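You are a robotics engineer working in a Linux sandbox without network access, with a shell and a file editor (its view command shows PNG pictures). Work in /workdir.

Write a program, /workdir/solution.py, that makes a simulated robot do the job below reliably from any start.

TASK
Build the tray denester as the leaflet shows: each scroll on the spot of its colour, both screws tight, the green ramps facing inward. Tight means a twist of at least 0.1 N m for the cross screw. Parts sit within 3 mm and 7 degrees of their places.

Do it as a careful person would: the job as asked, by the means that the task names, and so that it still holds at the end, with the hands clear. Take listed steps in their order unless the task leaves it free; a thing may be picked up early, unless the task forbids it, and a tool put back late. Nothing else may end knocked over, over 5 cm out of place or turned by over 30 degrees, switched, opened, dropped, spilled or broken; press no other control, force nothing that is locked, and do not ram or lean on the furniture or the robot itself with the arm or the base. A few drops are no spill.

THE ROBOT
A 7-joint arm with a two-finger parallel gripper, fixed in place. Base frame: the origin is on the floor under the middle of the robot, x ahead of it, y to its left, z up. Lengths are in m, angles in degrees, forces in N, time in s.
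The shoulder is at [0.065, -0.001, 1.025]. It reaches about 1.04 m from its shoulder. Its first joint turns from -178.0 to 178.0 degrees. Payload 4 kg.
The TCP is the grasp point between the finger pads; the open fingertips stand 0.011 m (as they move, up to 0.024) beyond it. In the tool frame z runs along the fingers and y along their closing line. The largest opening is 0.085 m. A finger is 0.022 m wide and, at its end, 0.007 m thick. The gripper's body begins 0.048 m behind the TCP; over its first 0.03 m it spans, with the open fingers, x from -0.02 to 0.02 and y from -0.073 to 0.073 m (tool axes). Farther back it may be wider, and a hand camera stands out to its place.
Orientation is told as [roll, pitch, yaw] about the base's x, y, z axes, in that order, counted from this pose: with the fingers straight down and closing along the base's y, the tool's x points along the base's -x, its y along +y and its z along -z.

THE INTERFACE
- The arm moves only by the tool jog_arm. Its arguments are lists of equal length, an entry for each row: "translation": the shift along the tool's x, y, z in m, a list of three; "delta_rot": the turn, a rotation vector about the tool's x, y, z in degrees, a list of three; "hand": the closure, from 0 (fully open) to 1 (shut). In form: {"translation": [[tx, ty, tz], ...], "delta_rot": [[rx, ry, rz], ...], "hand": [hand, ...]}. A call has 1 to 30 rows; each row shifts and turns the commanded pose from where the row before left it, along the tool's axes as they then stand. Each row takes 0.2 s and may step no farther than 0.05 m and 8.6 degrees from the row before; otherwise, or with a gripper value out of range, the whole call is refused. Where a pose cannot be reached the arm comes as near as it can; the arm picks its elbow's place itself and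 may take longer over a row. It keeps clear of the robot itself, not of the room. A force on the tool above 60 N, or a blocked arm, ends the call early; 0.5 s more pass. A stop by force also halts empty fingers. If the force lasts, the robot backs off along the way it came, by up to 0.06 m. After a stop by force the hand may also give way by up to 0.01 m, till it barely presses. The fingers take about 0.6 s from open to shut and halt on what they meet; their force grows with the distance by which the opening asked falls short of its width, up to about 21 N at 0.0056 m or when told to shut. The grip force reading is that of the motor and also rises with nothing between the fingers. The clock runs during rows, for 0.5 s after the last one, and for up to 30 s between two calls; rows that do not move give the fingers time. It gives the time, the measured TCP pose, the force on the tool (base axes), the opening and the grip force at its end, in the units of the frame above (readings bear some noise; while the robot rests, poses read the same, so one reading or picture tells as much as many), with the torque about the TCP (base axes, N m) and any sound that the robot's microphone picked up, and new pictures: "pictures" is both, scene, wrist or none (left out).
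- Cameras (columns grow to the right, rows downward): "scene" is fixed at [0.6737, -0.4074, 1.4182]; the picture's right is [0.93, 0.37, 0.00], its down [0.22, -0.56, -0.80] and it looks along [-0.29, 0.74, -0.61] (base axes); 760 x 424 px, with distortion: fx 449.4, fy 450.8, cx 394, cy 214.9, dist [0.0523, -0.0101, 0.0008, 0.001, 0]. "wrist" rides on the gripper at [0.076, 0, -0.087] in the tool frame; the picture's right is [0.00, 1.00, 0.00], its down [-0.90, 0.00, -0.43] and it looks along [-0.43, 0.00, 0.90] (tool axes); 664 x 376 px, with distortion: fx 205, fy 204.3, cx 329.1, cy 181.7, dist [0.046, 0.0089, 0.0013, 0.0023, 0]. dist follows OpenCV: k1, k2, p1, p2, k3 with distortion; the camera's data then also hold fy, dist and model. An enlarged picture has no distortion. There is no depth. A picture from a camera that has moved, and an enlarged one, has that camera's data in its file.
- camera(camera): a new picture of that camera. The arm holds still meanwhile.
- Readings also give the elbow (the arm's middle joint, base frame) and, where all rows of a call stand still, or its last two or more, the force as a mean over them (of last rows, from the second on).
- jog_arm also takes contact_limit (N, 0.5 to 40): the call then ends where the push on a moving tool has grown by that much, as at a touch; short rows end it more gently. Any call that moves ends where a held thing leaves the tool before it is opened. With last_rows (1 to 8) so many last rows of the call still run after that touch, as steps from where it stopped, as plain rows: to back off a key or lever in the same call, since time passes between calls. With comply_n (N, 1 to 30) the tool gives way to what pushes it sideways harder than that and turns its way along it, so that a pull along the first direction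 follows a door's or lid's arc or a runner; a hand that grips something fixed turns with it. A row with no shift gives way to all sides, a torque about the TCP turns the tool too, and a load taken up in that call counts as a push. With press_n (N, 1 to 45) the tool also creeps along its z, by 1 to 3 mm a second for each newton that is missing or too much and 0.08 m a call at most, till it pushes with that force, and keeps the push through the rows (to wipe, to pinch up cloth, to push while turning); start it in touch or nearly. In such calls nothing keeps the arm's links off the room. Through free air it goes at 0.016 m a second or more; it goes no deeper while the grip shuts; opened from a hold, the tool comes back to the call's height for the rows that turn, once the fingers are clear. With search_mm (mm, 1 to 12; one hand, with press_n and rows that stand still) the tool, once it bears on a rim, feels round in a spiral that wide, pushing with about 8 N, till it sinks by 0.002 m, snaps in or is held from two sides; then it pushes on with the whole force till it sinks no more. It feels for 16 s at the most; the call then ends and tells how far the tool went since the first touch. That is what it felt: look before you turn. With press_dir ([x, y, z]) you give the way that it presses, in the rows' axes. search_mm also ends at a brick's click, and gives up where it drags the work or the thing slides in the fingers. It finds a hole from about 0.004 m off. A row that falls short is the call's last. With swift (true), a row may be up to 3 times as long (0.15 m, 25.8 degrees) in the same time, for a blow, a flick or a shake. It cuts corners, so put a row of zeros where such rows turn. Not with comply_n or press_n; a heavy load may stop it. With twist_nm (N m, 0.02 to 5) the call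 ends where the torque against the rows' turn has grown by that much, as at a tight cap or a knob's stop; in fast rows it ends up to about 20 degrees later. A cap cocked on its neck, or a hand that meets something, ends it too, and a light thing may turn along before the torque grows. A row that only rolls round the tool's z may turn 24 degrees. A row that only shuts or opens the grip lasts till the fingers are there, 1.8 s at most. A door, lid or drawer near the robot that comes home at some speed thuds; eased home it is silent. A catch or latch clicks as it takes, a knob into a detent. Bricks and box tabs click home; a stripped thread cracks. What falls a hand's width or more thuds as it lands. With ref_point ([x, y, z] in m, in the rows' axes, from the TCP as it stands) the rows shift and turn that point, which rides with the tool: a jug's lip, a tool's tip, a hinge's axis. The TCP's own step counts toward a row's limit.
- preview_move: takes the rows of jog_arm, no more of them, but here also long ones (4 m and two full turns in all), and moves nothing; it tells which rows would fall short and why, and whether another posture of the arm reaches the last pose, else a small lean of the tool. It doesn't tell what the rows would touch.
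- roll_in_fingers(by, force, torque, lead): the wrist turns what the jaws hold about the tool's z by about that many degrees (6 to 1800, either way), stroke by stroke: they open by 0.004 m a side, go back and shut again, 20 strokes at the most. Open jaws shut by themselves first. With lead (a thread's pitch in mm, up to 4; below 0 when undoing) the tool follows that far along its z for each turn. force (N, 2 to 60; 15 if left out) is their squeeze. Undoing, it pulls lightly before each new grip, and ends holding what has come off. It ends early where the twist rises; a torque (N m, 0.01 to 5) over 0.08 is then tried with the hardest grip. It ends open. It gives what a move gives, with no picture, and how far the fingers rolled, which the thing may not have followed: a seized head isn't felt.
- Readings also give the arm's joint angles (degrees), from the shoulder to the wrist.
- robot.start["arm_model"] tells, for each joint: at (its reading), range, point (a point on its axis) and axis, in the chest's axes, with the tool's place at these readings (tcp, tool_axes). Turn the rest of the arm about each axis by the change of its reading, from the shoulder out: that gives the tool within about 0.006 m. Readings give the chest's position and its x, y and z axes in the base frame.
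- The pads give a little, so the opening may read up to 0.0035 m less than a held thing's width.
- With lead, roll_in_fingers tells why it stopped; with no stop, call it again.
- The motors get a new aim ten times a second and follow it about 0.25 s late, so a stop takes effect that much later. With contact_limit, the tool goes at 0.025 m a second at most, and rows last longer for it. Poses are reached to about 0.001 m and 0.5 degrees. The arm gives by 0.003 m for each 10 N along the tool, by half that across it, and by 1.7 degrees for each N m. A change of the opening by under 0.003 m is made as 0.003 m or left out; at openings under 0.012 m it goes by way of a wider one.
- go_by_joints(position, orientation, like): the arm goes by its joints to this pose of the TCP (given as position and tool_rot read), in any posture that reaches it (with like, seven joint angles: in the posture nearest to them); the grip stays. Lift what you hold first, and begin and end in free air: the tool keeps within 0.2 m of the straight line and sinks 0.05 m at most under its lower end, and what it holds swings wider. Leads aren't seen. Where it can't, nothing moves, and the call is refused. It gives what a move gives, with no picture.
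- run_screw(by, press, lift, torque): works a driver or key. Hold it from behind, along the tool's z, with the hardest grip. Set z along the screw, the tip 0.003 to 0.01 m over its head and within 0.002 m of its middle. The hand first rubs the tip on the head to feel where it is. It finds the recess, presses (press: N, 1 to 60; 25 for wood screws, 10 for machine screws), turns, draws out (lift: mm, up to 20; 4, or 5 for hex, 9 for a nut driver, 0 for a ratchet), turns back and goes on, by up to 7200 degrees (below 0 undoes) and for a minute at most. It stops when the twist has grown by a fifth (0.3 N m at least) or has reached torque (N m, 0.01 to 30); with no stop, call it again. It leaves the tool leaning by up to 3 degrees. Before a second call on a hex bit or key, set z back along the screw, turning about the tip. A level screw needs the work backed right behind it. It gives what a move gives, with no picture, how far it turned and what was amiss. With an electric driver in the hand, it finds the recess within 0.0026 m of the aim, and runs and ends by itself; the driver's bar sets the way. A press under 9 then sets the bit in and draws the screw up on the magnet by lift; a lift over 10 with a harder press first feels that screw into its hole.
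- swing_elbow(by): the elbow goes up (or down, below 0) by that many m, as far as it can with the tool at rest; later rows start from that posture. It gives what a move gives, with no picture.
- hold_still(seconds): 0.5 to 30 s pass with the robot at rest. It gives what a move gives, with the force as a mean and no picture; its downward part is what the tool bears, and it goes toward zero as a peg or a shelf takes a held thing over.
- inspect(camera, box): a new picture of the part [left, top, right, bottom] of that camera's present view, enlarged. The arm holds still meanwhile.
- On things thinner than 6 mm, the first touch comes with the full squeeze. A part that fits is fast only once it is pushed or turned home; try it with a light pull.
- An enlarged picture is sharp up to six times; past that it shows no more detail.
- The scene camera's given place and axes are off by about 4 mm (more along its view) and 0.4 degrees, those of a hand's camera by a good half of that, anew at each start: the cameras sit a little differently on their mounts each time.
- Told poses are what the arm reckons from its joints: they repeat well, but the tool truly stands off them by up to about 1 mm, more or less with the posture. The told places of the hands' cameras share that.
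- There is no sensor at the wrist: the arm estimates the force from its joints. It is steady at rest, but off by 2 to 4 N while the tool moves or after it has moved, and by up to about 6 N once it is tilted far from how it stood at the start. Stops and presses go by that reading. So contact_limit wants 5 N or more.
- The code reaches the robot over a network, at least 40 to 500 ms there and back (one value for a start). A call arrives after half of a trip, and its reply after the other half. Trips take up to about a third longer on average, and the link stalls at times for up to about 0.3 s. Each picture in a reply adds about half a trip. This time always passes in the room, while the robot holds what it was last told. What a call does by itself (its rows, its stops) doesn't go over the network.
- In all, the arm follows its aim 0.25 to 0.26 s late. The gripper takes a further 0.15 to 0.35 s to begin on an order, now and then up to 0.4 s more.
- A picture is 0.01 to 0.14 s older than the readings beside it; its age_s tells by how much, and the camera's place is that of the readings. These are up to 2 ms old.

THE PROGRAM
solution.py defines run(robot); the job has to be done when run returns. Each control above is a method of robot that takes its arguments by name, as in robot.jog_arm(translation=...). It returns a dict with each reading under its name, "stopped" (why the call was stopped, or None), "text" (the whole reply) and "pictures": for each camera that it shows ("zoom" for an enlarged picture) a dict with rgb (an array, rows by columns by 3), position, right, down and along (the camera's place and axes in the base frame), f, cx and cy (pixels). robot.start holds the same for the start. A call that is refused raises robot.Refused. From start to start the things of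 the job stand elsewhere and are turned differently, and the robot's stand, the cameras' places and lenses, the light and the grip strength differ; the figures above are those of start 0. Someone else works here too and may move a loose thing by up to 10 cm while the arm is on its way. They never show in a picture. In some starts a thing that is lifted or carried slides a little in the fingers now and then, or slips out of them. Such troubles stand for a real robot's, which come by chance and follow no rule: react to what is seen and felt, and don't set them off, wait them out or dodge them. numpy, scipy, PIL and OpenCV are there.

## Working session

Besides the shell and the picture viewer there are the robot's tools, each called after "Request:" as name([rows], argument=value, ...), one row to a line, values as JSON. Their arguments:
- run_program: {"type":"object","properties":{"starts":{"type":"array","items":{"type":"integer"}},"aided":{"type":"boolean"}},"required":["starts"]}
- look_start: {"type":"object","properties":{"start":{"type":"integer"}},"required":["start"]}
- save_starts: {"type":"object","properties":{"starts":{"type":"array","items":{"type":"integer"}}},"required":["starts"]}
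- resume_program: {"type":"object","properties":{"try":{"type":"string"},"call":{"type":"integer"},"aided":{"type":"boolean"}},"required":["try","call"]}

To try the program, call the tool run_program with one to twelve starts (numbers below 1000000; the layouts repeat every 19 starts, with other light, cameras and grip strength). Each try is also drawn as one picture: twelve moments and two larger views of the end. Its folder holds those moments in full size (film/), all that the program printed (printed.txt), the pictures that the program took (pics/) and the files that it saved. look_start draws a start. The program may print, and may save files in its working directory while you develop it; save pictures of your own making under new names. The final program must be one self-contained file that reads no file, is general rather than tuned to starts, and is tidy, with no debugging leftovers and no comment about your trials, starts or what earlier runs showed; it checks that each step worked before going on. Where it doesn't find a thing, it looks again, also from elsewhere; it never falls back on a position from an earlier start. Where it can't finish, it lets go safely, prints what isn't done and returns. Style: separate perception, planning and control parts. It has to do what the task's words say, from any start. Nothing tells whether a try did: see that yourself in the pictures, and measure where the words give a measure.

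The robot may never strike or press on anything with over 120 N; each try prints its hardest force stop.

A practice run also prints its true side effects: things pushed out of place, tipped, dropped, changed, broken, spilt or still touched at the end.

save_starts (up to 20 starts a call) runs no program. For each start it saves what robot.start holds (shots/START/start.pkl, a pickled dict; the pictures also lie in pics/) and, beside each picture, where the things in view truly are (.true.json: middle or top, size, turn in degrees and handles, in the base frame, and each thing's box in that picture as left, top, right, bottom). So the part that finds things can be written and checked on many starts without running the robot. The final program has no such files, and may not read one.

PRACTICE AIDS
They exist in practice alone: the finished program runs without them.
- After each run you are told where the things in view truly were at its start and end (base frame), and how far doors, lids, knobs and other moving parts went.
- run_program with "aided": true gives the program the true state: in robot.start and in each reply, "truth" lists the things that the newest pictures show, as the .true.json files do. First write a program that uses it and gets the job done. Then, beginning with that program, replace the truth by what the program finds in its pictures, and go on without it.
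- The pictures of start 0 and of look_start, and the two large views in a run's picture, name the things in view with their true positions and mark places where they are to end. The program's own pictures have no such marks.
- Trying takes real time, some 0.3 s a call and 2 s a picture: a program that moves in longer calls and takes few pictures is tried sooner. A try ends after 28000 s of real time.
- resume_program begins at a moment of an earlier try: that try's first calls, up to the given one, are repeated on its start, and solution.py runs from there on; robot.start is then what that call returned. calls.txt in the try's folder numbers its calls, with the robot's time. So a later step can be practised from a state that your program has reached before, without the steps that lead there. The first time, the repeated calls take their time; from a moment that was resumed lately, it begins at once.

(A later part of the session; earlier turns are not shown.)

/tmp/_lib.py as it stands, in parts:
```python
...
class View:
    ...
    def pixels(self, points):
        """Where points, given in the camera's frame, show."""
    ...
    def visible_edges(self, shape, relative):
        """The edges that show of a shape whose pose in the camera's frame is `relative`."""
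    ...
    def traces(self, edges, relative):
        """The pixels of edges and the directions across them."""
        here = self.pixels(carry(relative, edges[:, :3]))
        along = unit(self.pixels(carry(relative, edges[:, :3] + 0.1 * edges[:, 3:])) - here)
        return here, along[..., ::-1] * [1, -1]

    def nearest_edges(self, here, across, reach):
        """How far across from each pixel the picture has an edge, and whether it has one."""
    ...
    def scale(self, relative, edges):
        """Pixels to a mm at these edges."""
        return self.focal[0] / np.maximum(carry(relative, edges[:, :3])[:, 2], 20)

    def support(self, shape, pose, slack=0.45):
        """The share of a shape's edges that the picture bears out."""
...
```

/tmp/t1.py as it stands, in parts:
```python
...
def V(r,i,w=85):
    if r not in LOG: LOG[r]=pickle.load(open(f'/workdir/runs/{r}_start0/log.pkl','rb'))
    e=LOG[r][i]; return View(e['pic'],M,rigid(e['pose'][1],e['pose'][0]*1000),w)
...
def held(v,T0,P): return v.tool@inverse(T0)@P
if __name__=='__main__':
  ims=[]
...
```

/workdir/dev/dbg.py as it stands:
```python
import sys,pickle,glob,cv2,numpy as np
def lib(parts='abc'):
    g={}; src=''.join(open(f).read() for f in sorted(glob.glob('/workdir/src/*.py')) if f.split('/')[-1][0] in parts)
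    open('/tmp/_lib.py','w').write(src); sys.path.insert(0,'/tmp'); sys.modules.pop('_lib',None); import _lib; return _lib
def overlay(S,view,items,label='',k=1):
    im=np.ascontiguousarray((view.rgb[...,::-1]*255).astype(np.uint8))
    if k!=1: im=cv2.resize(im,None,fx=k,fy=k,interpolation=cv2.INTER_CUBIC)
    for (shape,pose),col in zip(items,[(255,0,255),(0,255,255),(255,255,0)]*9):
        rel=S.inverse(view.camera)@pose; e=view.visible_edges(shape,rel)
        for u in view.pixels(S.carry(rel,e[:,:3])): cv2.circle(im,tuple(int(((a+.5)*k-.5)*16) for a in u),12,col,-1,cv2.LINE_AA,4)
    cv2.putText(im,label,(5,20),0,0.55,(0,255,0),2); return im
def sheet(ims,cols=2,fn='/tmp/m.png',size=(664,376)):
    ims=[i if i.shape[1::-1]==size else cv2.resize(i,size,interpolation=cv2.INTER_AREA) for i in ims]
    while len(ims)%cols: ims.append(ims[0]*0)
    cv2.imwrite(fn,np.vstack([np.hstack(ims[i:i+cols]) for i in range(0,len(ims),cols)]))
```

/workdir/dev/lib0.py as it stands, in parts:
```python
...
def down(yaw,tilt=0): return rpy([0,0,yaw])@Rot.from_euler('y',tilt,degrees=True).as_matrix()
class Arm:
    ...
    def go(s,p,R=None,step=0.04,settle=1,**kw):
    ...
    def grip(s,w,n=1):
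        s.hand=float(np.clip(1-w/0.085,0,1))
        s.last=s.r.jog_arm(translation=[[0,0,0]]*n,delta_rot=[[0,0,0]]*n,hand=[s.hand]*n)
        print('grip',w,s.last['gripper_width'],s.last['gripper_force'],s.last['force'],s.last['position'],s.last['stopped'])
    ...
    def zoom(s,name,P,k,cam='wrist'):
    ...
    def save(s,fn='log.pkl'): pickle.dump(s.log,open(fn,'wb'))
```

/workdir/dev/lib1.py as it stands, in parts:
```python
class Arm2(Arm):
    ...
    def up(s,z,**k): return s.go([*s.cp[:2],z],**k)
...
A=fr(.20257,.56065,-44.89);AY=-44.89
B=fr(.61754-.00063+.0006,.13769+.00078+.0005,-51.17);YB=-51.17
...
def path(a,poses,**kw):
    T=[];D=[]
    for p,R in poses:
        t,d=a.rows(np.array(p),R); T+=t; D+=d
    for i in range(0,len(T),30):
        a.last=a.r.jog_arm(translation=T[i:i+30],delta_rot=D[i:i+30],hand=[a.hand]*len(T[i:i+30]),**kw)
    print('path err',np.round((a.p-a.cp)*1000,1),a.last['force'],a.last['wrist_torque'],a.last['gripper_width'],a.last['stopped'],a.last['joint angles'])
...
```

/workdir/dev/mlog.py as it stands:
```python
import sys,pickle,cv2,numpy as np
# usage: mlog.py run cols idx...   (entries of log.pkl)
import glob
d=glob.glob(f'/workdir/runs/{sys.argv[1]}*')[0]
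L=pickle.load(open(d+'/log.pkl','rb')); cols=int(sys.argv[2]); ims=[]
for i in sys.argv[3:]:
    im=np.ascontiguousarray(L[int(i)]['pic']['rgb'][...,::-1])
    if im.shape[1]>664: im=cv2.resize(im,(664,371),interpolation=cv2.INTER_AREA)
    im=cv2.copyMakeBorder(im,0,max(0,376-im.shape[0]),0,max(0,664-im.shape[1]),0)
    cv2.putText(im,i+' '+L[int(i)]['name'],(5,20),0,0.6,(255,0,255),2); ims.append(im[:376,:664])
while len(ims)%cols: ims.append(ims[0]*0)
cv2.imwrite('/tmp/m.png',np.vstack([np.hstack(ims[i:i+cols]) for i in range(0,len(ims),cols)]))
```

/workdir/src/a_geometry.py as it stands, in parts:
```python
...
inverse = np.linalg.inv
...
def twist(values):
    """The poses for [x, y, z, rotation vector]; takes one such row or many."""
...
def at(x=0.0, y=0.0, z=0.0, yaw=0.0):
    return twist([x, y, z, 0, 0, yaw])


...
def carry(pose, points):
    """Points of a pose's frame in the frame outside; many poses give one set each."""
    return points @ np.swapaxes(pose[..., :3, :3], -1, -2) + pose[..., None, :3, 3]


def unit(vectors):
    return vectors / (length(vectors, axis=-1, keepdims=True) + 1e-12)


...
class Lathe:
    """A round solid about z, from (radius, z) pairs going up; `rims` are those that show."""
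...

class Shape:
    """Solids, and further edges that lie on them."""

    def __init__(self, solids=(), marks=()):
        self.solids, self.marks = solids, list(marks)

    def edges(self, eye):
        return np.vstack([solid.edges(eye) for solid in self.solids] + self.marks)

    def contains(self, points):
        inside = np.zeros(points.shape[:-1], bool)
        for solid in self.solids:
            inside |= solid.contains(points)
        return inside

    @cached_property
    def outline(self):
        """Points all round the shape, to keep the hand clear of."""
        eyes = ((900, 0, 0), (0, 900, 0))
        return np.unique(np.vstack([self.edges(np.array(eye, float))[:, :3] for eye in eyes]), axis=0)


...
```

View /tmp/m.png

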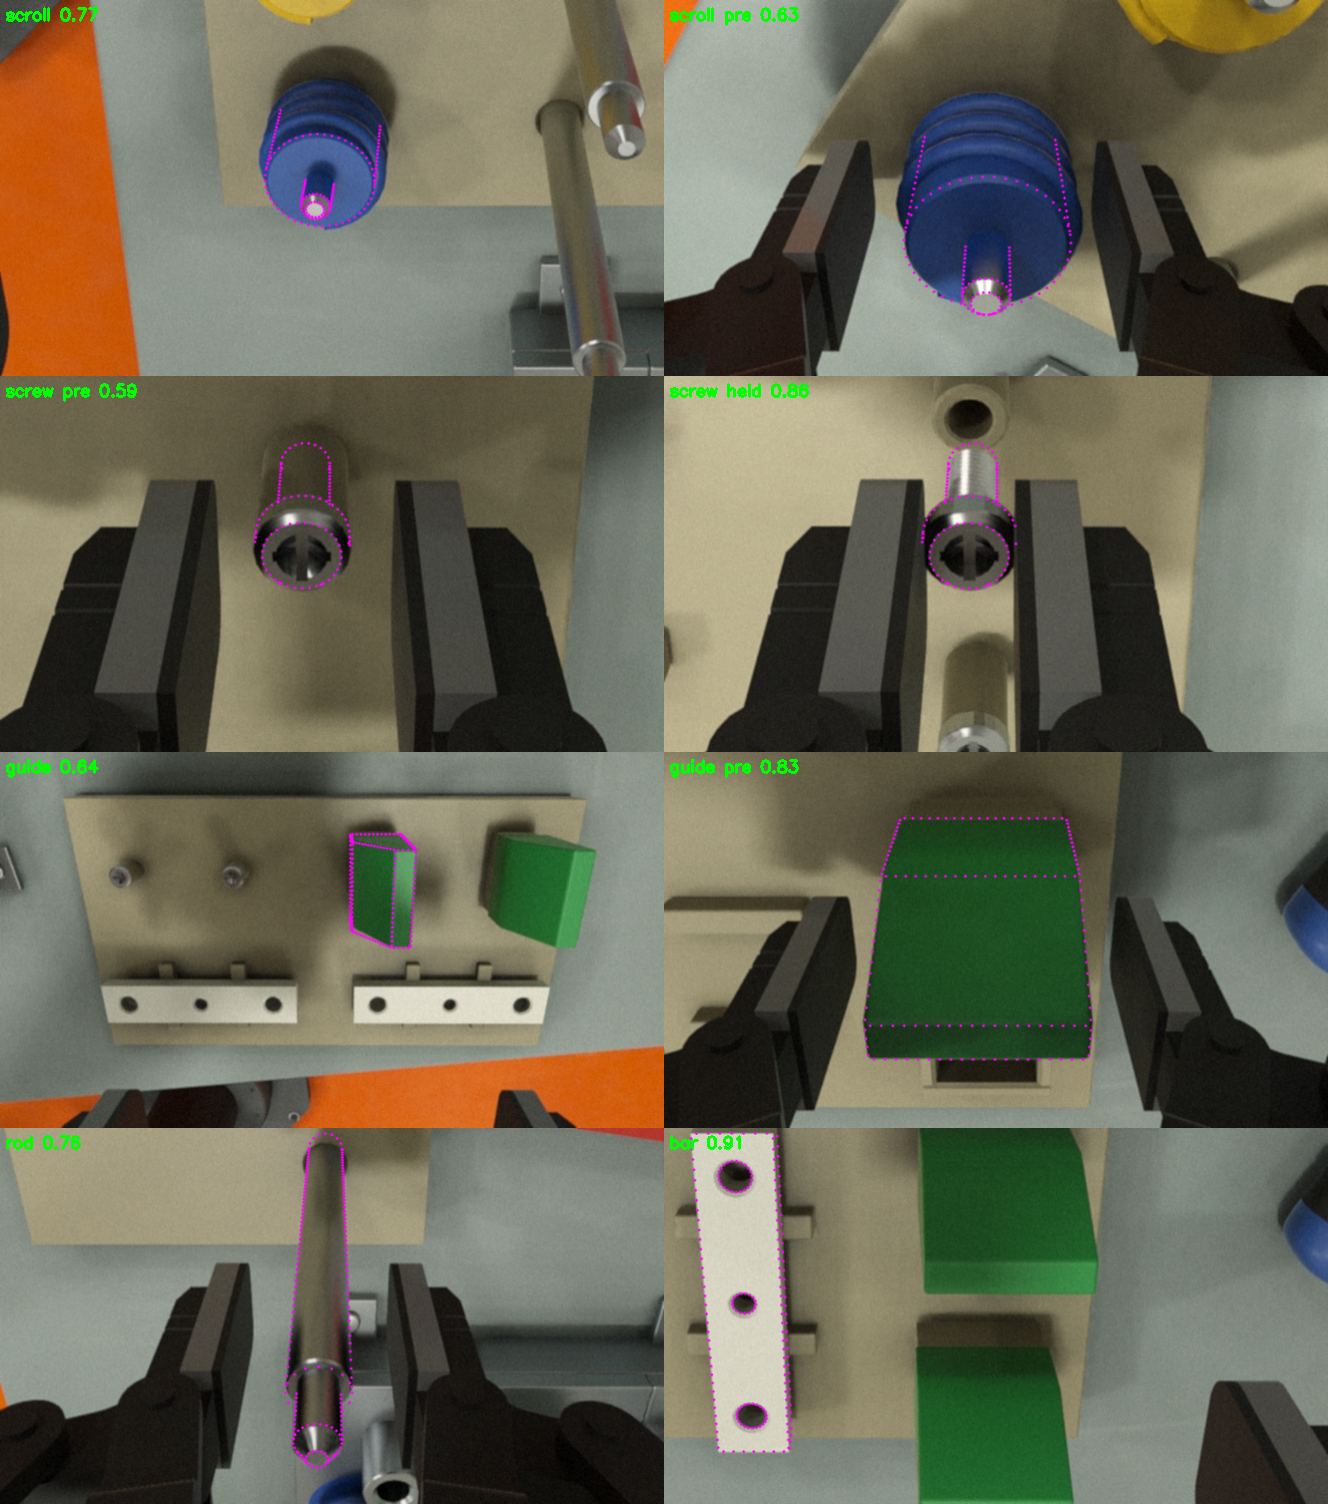

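```bash
cd /workdir; cat dev/lib0.py dev/lib1.py > solution.py; cat >> solution.py <<'EOF'
def run(robot):
    a=Arm2(robot); a.grip(.085)
    def side(Fm,Y,u,n,z,roll):
        R=Rot.from_rotvec((Fm(1000,0,0)-Fm(0,0,0))*np.radians(roll)).as_matrix()@down(Y)
        a.go(Fm(u,n,.97),down(Y)); a.go(Fm(u,n,z),R)
    side(A,AY,120,-130,.78,30)
    a.zoom('scrollb',A(99,-35,.785),5); a.zoom('scrolly',A(33,-35,.785),5); a.zoom('rodtop',A(33,35,.87),6); a.zoom('rod',A(33,35,.82),2)
    a.up(.97); a.go(A(40,-35,.97),down(AY))
    a.zoom('scrollb',A(-99,-35,.795),6); a.zoom('scrolly',A(-33,-35,.795),6); a.zoom('rodtop',A(-33,35,.875),6)
    side(B,YB,80,-120,.79,30)
    a.zoom('guide',B(25,35,.795),4); a.zoom('screw',B(-44,35,.775),6); a.zoom('bar',B(70,-35,.775),2)
    a.up(.95); a.go(B(-20,35,.89),down(YB)); a.zoom('screw',B(-99,35,.78),6); a.zoom('screw',B(-44,35,.78),6); a.zoom('guide',B(25,35,.8),2)
    C=np.array([.75,.273,.755]); d=np.array([np.cos(np.radians(100)),np.sin(np.radians(100)),0])
    a.up(.95); a.go(C-d*.11+[-.02,0,.10],Rot.from_rotvec(-d*np.radians(6)).as_matrix()@down(-80)); a.zoom('drv',C-d*.05,2); a.zoom('drv',C+d*.05,2); a.zoom('drv',C-d*.08,5); a.zoom('drv',C-d*.015,5); a.zoom('drv',C+d*.09,6)
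    a.up(.93); a.go(C-d*.05+[-.11,-.02,.14],down(-80)); a.zoom('drv',C-d*.05,2.5); a.zoom('drv',C+d*.05,2.5)
    a.up(.97); a.go([.6,.27,.95],down(-170)); a.zoom('drv',C-d*.05,4); a.zoom('drv',C+d*.05,4); a.zoom('drv',C,2)
    a.save()
EOF
```

```text
(no output)
```

Request:
run_program(starts=[0], aided=true)

```text
start 0: the program ran to its end; ended at 50 s after 38 calls; force stops 0; side effects: none; picture: runs/020_start0/film.png
truly, at the start (base frame, m): blue scroll middle [0.107, 0.606, 0.784], turned -45.0 degrees; blue scroll middle [0.248, 0.467, 0.784], turned -45.0 degrees; yellow scroll middle [0.154, 0.56, 0.784], turned -45.0 degrees; yellow scroll middle [0.201, 0.513, 0.784], turned -45.0 degrees; guide rod middle [0.156, 0.656, 0.813], turned -45.0 degrees; guide rod middle [0.203, 0.61, 0.813], turned -45.0 degrees; guide rod middle [0.25, 0.563, 0.813], turned -45.0 degrees; guide rod middle [0.297, 0.517, 0.813], turned -45.0 degrees; bearing bar middle [0.547, 0.17, 0.772], turned -51.0 degrees; end guide middle [0.66, 0.141, 0.795], turned -51.0 degrees; bearing bar middle [0.634, 0.063, 0.772], turned -51.0 degrees; end guide middle [0.704, 0.087, 0.795], turned -51.0 degrees; top frame middle [0.32, 0.682, 0.757], turned -53.0 degrees; cross screw middle [0.581, 0.238, 0.771], turned -51.0 degrees; cross screw middle [0.616, 0.196, 0.771], turned -51.0 degrees; parts board middle [0.202, 0.561, 0.75], turned -45.0 degrees
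truly, at the end (base frame, m): blue scroll middle [0.107, 0.606, 0.784], turned -45.0 degrees; blue scroll middle [0.248, 0.467, 0.784], turned -45.0 degrees; yellow scroll middle [0.154, 0.56, 0.784], turned -45.0 degrees; yellow scroll middle [0.201, 0.513, 0.784], turned -45.0 degrees; guide rod middle [0.156, 0.656, 0.813], turned -45.0 degrees; guide rod middle [0.203, 0.61, 0.813], turned -45.0 degrees; guide rod middle [0.25, 0.563, 0.813], turned -45.0 degrees; guide rod middle [0.297, 0.517, 0.813], turned -45.0 degrees; bearing bar middle [0.547, 0.17, 0.772], turned -51.0 degrees; end guide middle [0.66, 0.141, 0.795], turned -51.0 degrees; bearing bar middle [0.634, 0.063, 0.772], turned -51.0 degrees; end guide middle [0.704, 0.087, 0.795], turned -51.0 degrees; top frame middle [0.32, 0.682, 0.757], turned -53.0 degrees; cross screw middle [0.581, 0.238, 0.771], turned -51.0 degrees; cross screw middle [0.616, 0.196, 0.771], turned -51.0 degrees; parts board middle [0.617, 0.139, 0.758], turned -51.0 degrees
grip 0.085 0.0853 0.0 [-0.1, 0.0, 0.0] [0.1003, 0.4489, 1.0108] None
go [0.1958 0.3839 0.97  ] err [-0.1 -0.2  0.3] rot [-0.    0.28  0.09] F [0.7, 1.1, 2.7] T [-0.25, 0.03, -0.1] None [74.7, 17.7, 6.0, 100.0, -2.4, 62.5, 67.3] t 3.0
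go [0.1958 0.3839 0.78  ] err [-0.7 -0.2 -0.3] rot [-0.   -0.    0.09] F [0.4, 1.2, 0.8] T [-0.29, 0.11, -0.14] None [40.8, 64.1, -68.4, 137.5, 110.6, 77.3, -46.7] t 9.3
go [0.1958 0.3839 0.97  ] err [-0.  -0.3  0.1] rot [-0.   -0.    0.09] F [1.0, -0.1, -0.4] T [-0.15, -0.08, -0.09] None [21.8, 41.4, -97.4, 124.2, 75.4, 75.0, -15.2] t 13.4
go [0.2062 0.5076 0.97  ] err [-0.4 -0.3  0.9] rot [-0.14 -0.    0.09] F [-0.3, 0.2, 1.6] T [-0.15, -0.12, -0.23] None [40.8, 59.0, -85.9, 73.4, 59.2, 95.2, 20.8] t 15.8
go [0.5742 0.0014 0.97  ] err [ 0.3  0.4 -0.2] rot [-0.16 -0.13  0.27] F [0.1, 1.0, 1.2] T [-0.2, -0.04, -0.06] None [-34.4, 63.5, -94.9, 76.9, 65.1, 100.1, 83.2] t 22.3
go [0.5742 0.0014 0.79  ] err [-0.2  0.6  0. ] rot [ 0.14 -0.02 -0.13] F [0.9, -0.5, 0.9] T [-0.1, 0.1, -0.15] None [-56.8, 87.3, -91.4, 113.2, 96.9, 61.7, 69.8] t 24.1
go [0.5742 0.0014 0.95  ] err [ 0.5 -0.4 -0.6] rot [ 0.08  0.06 -0.13] F [1.8, 1.7, 1.4] T [-0.45, 0.3, -0.2] None [-56.7, 72.9, -106.1, 104.8, 76.1, 71.2, 75.7] t 28.2
go [0.6322 0.1765 0.89  ] err [ 0.8 -1.5 -0.2] rot [0.01 0.14 0.17] F [1.6, 1.0, 1.8] T [-0.27, 0.01, -0.09] None [-9.6, 70.8, -85.1, 62.8, 70.6, 94.5, 75.8] t 30.8
go [0.6322 0.1765 0.95  ] err [ 0.4 -1.4  0.8] rot [0.08 0.06 0.17] F [1.2, 0.3, 1.5] T [-0.07, 0.09, -0.1] None [-7.9, 66.3, -86.6, 56.9, 68.0, 100.0, 78.8] t 33.7
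go [0.7491 0.1647 0.855 ] err [-0.  -0.1 -0.4] rot [ 0.08  0.12 -0.1 ] F [0.1, 0.6, 1.9] T [-0.14, -0.1, 0.04] None [-2.3, 75.8, -78.6, 38.9, 74.8, 88.7, 64.1] t 36.1
go [0.7491 0.1647 0.93  ] err [-0.8 -0.2  0.6] rot [ 0.18  0.13 -0.1 ] F [-0.2, 1.6, 2.8] T [-0.28, -0.04, -0.21] None [1.3, 70.4, -77.7, 29.5, 71.7, 95.6, 69.4] t 40.3
go [0.6487 0.2038 0.895 ] err [-1.1 -0.7  0.1] rot [-0.15 -0.33 -0.1 ] F [1.0, -0.6, 1.5] T [0.05, 0.0, 0.03] None [-4.5, 70.3, -82.2, 56.1, 69.7, 94.6, 48.8] t 41.7
go [0.6487 0.2038 0.97  ] err [-0.6 -0.2  0.3] rot [ 0.02 -0.1  -0.1 ] F [0.1, 2.1, 1.6] T [-0.31, -0.09, 0.09] None [-1.3, 65.1, -83.4, 46.8, 67.3, 102.2, 53.5] t 44.4
go [0.6  0.27 0.95] err [-0.6 -0.3 -0.9] rot [-0.23  0.16 -0.1 ] F [-0.4, -0.4, 0.1] T [-0.02, -0.09, -0.02] None [3.3, 60.9, -72.5, 55.5, 56.6, 93.6, -45.3] t 47.7
```

```bash
cd /workdir; python dev/mlog.py 020 3 0 1 2 3 4 5 6 7 8 10 12 13 15 16 17
```

```text
(no output)
```

View /tmp/m.png

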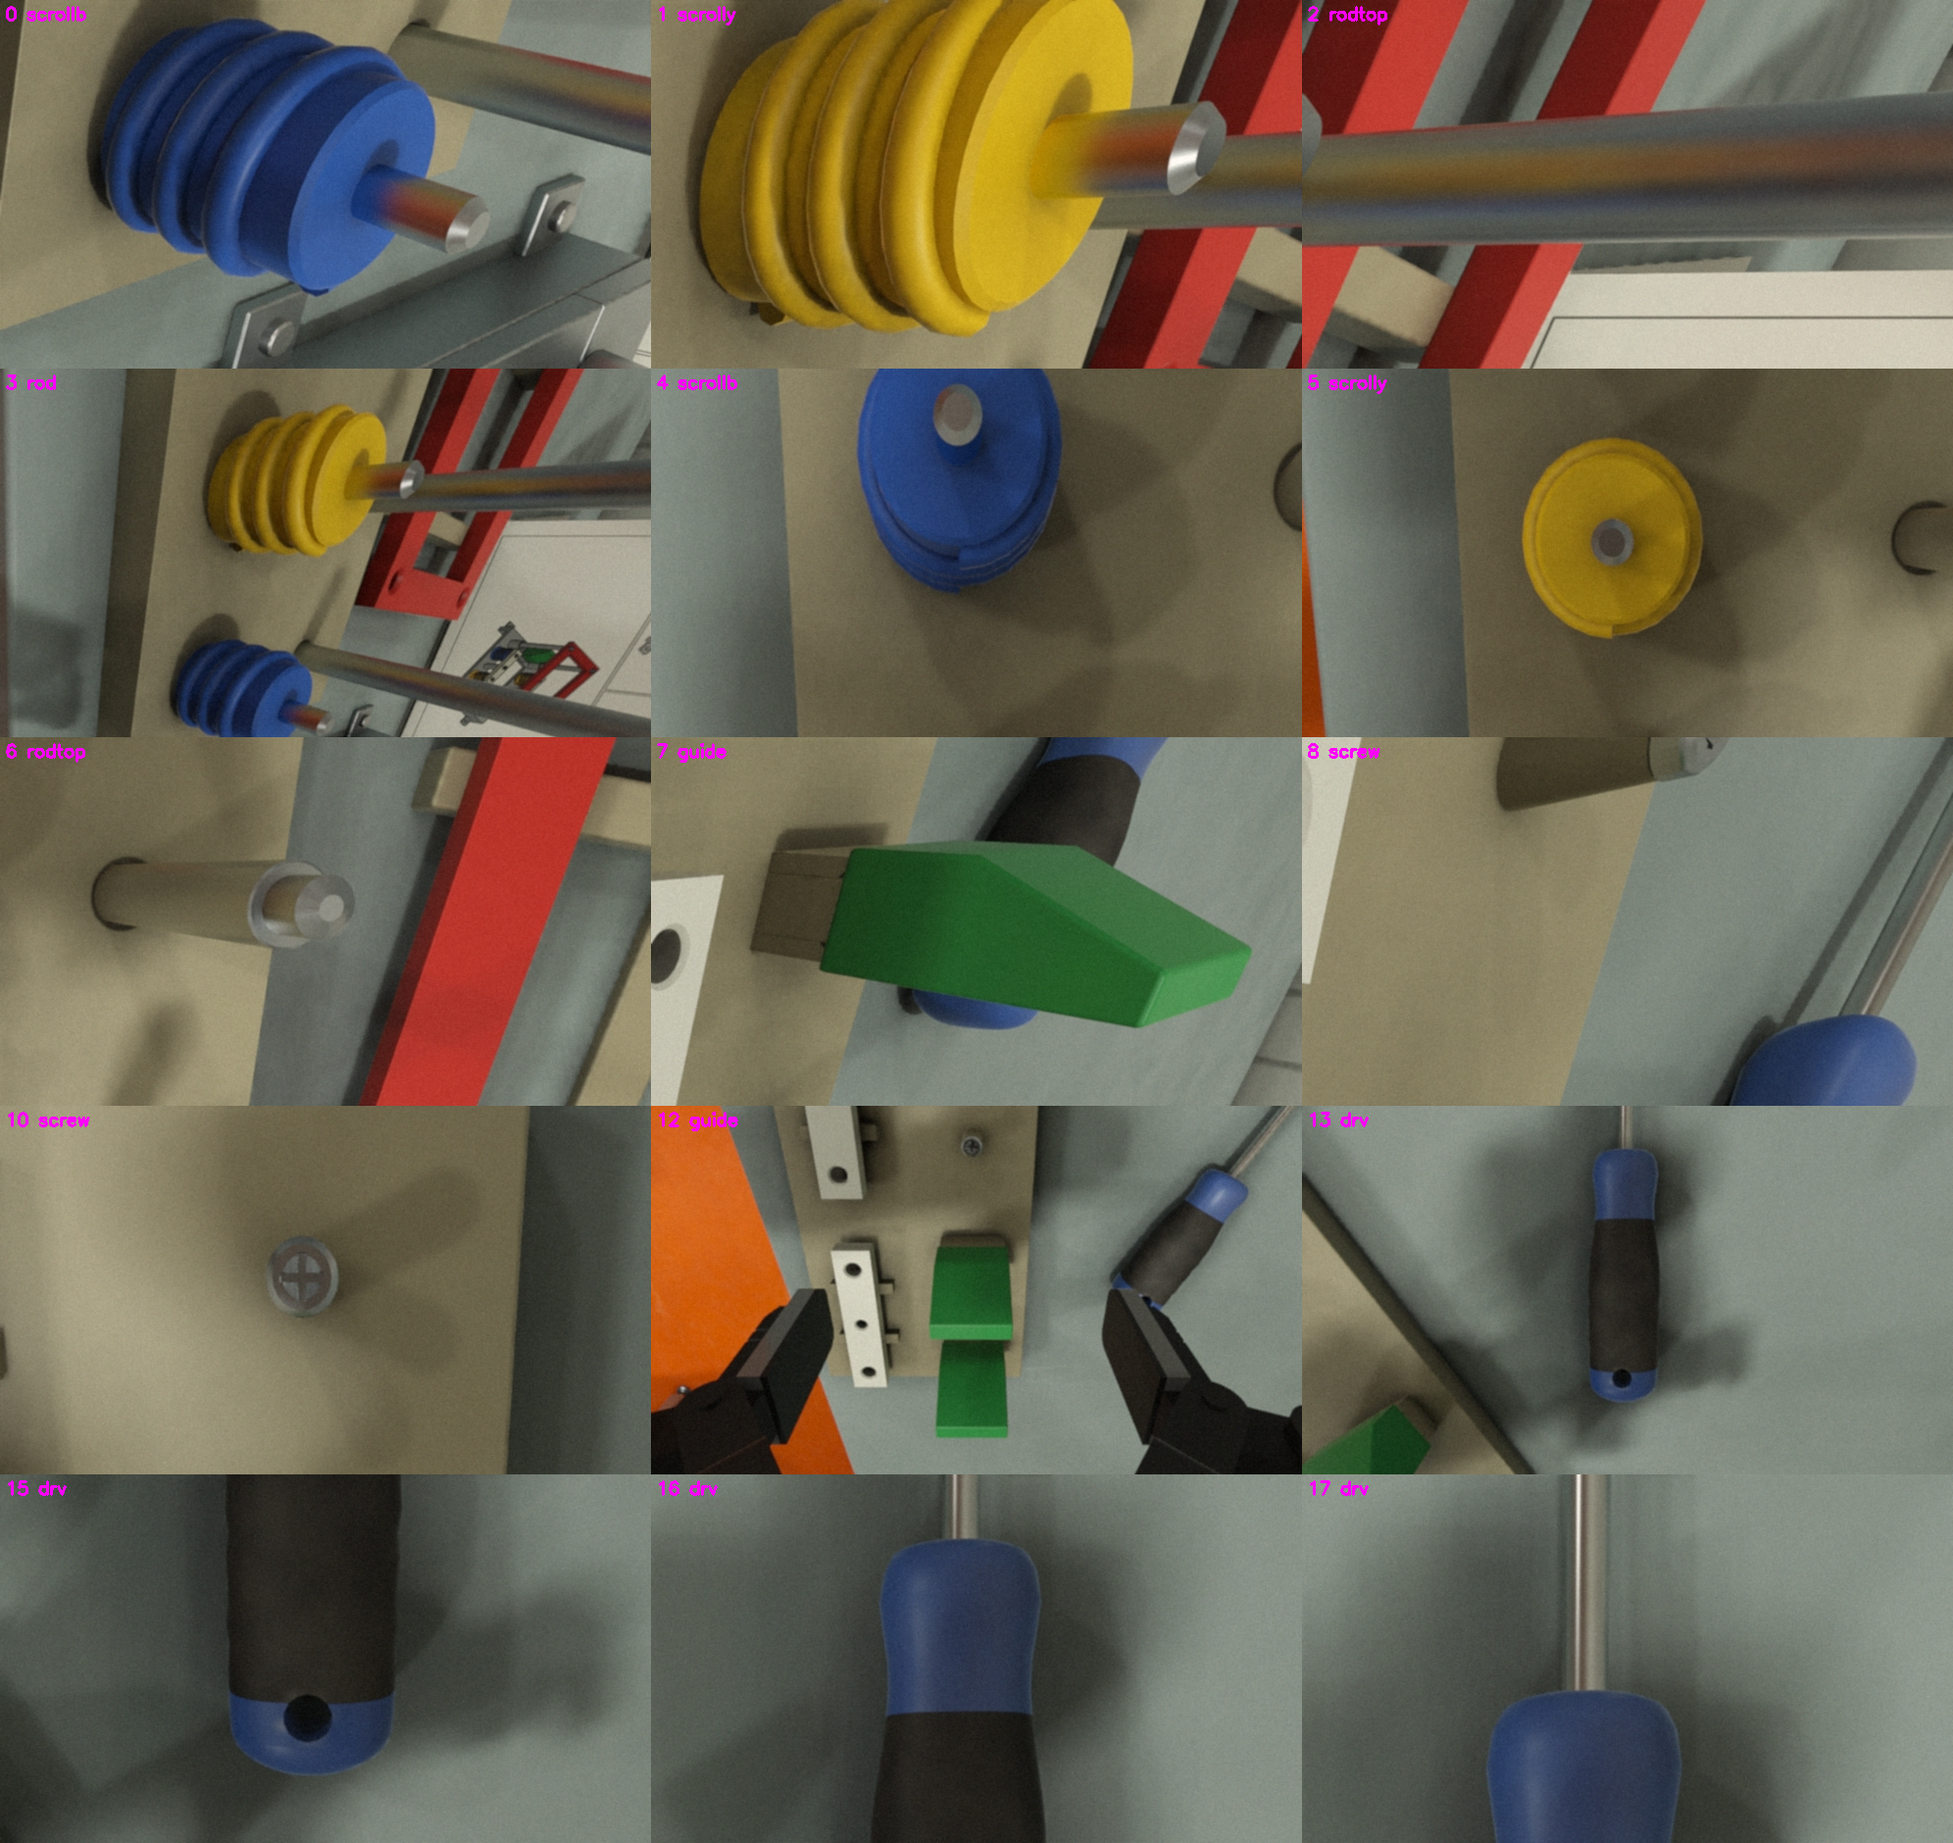

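```bash
cd /workdir; python - <<'EOF'
s=open('src/a_geometry.py').read()
s=s.replace('''class Shape:
    """Solids, and''','''class Coil:
    """A round ridge that winds about z in whole turns from the x side; `way` is 1 or -1."""

    def __init__(self, radius, thickness, z0, pitch, turns, way):
        self.radius, self.thickness, self.z0, self.pitch, self.turns, self.way = radius, thickness, z0, pitch, turns, way
        share = np.linspace(0, turns, 50 * turns)
        c, s = np.cos(2 * np.pi * share), way * np.sin(2 * np.pi * share)
        self.spine = np.c_[radius * c, radius * s, z0 + pitch * share]
        self.course = unit(np.gradient(self.spine, axis=0))

    def edges(self, eye):
        aside = self.thickness * unit(np.cross(self.course, eye - self.spine))
        flanks = [self.spine + side * aside for side in (-1, 1)]
        edges = np.vstack([np.c_[flank, unit(np.gradient(flank, axis=0))] for flank in flanks])
        return edges[np.hypot(edges[:, 0], edges[:, 1]) > self.radius + 0.3 * self.thickness]

    def contains(self, points):
        share = self.way * np.arctan2(points[..., 1], points[..., 0]) / (2 * np.pi) % 1
        level = (points[..., 2] - self.z0) / self.pitch - share
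        off = (level - np.clip(level.round(), 0, self.turns - 1)) * self.pitch
        return np.hypot(np.hypot(points[..., 0], points[..., 1]) - self.radius, off) < self.thickness - 0.15


class Shape:
    """Solids, and''')
open('src/a_geometry.py','w').write(s)
EOF
cat > /tmp/dim.py <<'EOF'
import sys; sys.path.insert(0,'/tmp')
from t1 import *
from scipy.spatial import cKDTree
from scipy.optimize import least_squares
def dimfit(make,par,items,reaches=(1.5,1,.7,.5,.5),sd=.35,shared=(1,1,.3,.01,.01,.5),prior=1.5):
    """items: (view, guess, group, arg)"""
    names=list(par); p0=np.array([par[k] for k in names],float); groups=sorted({it[2] for it in items})
    sig=np.r_[[prior]*len(names),np.tile(shared,len(groups)),[sd]*3*len(items)]; x=np.zeros(len(sig)); n=len(names)
    def state(x):
        p=dict(zip(names,p0+x[:n])); sh={}; out=[]
        for i,(v,g,gr,arg) in enumerate(items):
            if arg not in sh: sh[arg]=make(p,arg)
            k=n+6*groups.index(gr); j=n+6*len(groups)+3*i
            out.append((sh[arg],at(*x[j:j+3])@g@twist(x[k:k+6])))
        return out
    for reach in reaches:
        obs=[]
        for (v,*_),(sh,P) in zip(items,state(x)):
            rel=inverse(v.camera)@P; e=v.visible_edges(sh,rel)
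            if len(e)<5: obs.append(None); continue
            sc=v.scale(rel,e); h,a=v.traces(e,rel); off,ok=v.nearest_edges(h,a,max(1.5,reach*np.median(sc)))
            obs.append((e[ok],(h+a*off[:,None])[ok],(a/sc[:,None])[ok]))
        def res(x):
            r=[]
            for (v,*_),(sh,P),o in zip(items,state(x),obs):
                if o is None: continue
                rel=inverse(v.camera)@P; e=sh.edges(inverse(rel)[:3,3]); k=cKDTree(np.c_[e[:,:3],2*e[:,3:]]).query(np.c_[o[0][:,:3],2*o[0][:,3:]])[1]
                q=e[k,:3]+e[k,3:]*((o[0][:,:3]-e[k,:3])*e[k,3:]).sum(1)[:,None]
                r.append(((v.pixels(carry(rel,q))-o[1])*o[2]).sum(1))
            return np.concatenate(r)
        r=res(x); J=np.column_stack([(res(x+.01*s)-r)/.01 for s in np.eye(len(x))]); J[abs(J)>20]=0; d=0*x
        for _ in range(8):
            w=1/(1+((r+J@d)/(.25*reach))**2)/.3**2; d=-np.linalg.solve(J.T*w@J+np.diag(sig**-2.),J.T*w@r+x/sig**2)
        x+=d
    print('med',np.median(abs(r)).round(3),{k:round(float(a),2) for k,a in zip(names,p0+x[:n])})
    print({g:np.round(x[n+6*i:n+6*i+6],2).tolist() for i,g in enumerate(groups)}); print(np.round(x[n+6*len(groups):].reshape(-1,3),1).tolist())
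    return [overlay(S,v,[(sh,P)],'%.2f'%v.support(sh,P)) for (v,*_),(sh,P) in zip(items,state(x))]
if __name__=='__main__':
    def scroll(p,way): return Shape([Lathe([(p['r'],0),(p['r'],p['z1']),(p['rt'],34)],[0,1],),Lathe([(p['pr'],34),(p['pr'],p['pz']),(p['pf'],p['top'])],[1,2],1.),Coil(p['cr'],p['ct'],p['z0'],p['pitch'],3,way)])
    par=dict(r=15,z1=33,rt=14,pr=4,pz=46.5,pf=2.5,top=48,cr=15,ct=3,z0=3.5,pitch=9)
    for wb in (1,-1):
        it=[(V('020',0),A@at(99,-35,20),'a',wb),(V('020',1),A@at(33,-35,20),'b',-wb)]
        print([round(v.support(scroll(par,w),g,1),2) for v,g,_,w in it])
    wb=int(sys.argv[1])
    it=[(V('020',0),A@at(99,-35,20),'a',wb),(V('020',1),A@at(33,-35,20),'b',-wb),(V('020',4),A@at(-99,-35,20),'c',wb),(V('020',5),A@at(-33,-35,20),'d',-wb),(V('003',26),A@at(99,-35,20),'a',wb),(V('005',0,48),A@at(99,-35,20),'a',wb),(V('003',29),A@at(33,-35,20),'b',-wb),(V('003',25),A@at(33,-35,20),'b',-wb)]
    sheet(dimfit(scroll,par,it,shared=(.4,.4,.3,.01,.01,.5)))
EOF
python /tmp/dim.py 1
```

```text
[0.81, 0.71]
[0.85, 0.82]
med 0.112 {'r': 15.47, 'z1': 32.23, 'rt': 14.19, 'pr': 4.01, 'pz': 45.79, 'pf': 2.52, 'top': 47.38, 'cr': 17.33, 'ct': 1.09, 'z0': 2.41, 'pitch': 8.76}
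{'a': [0.5, 0.24, 0.27, -0.0, -0.0, 0.01], 'b': [0.52, 0.1, 0.14, 0.0, -0.0, 0.02], 'c': [0.04, 0.13, 0.09, -0.0, -0.0, 0.0], 'd': [0.11, 0.09, 0.06, -0.0, 0.0, -0.0]}
[[0.3, -0.3, 0.2], [0.2, -0.1, 0.3], [0.1, 0.1, 0.1], [0.1, -0.0, 0.1], [-0.2, -0.2, -0.1], [0.3, 0.3, 0.3], [0.1, -0.0, -0.1], [0.0, -0.1, -0.0]]
```

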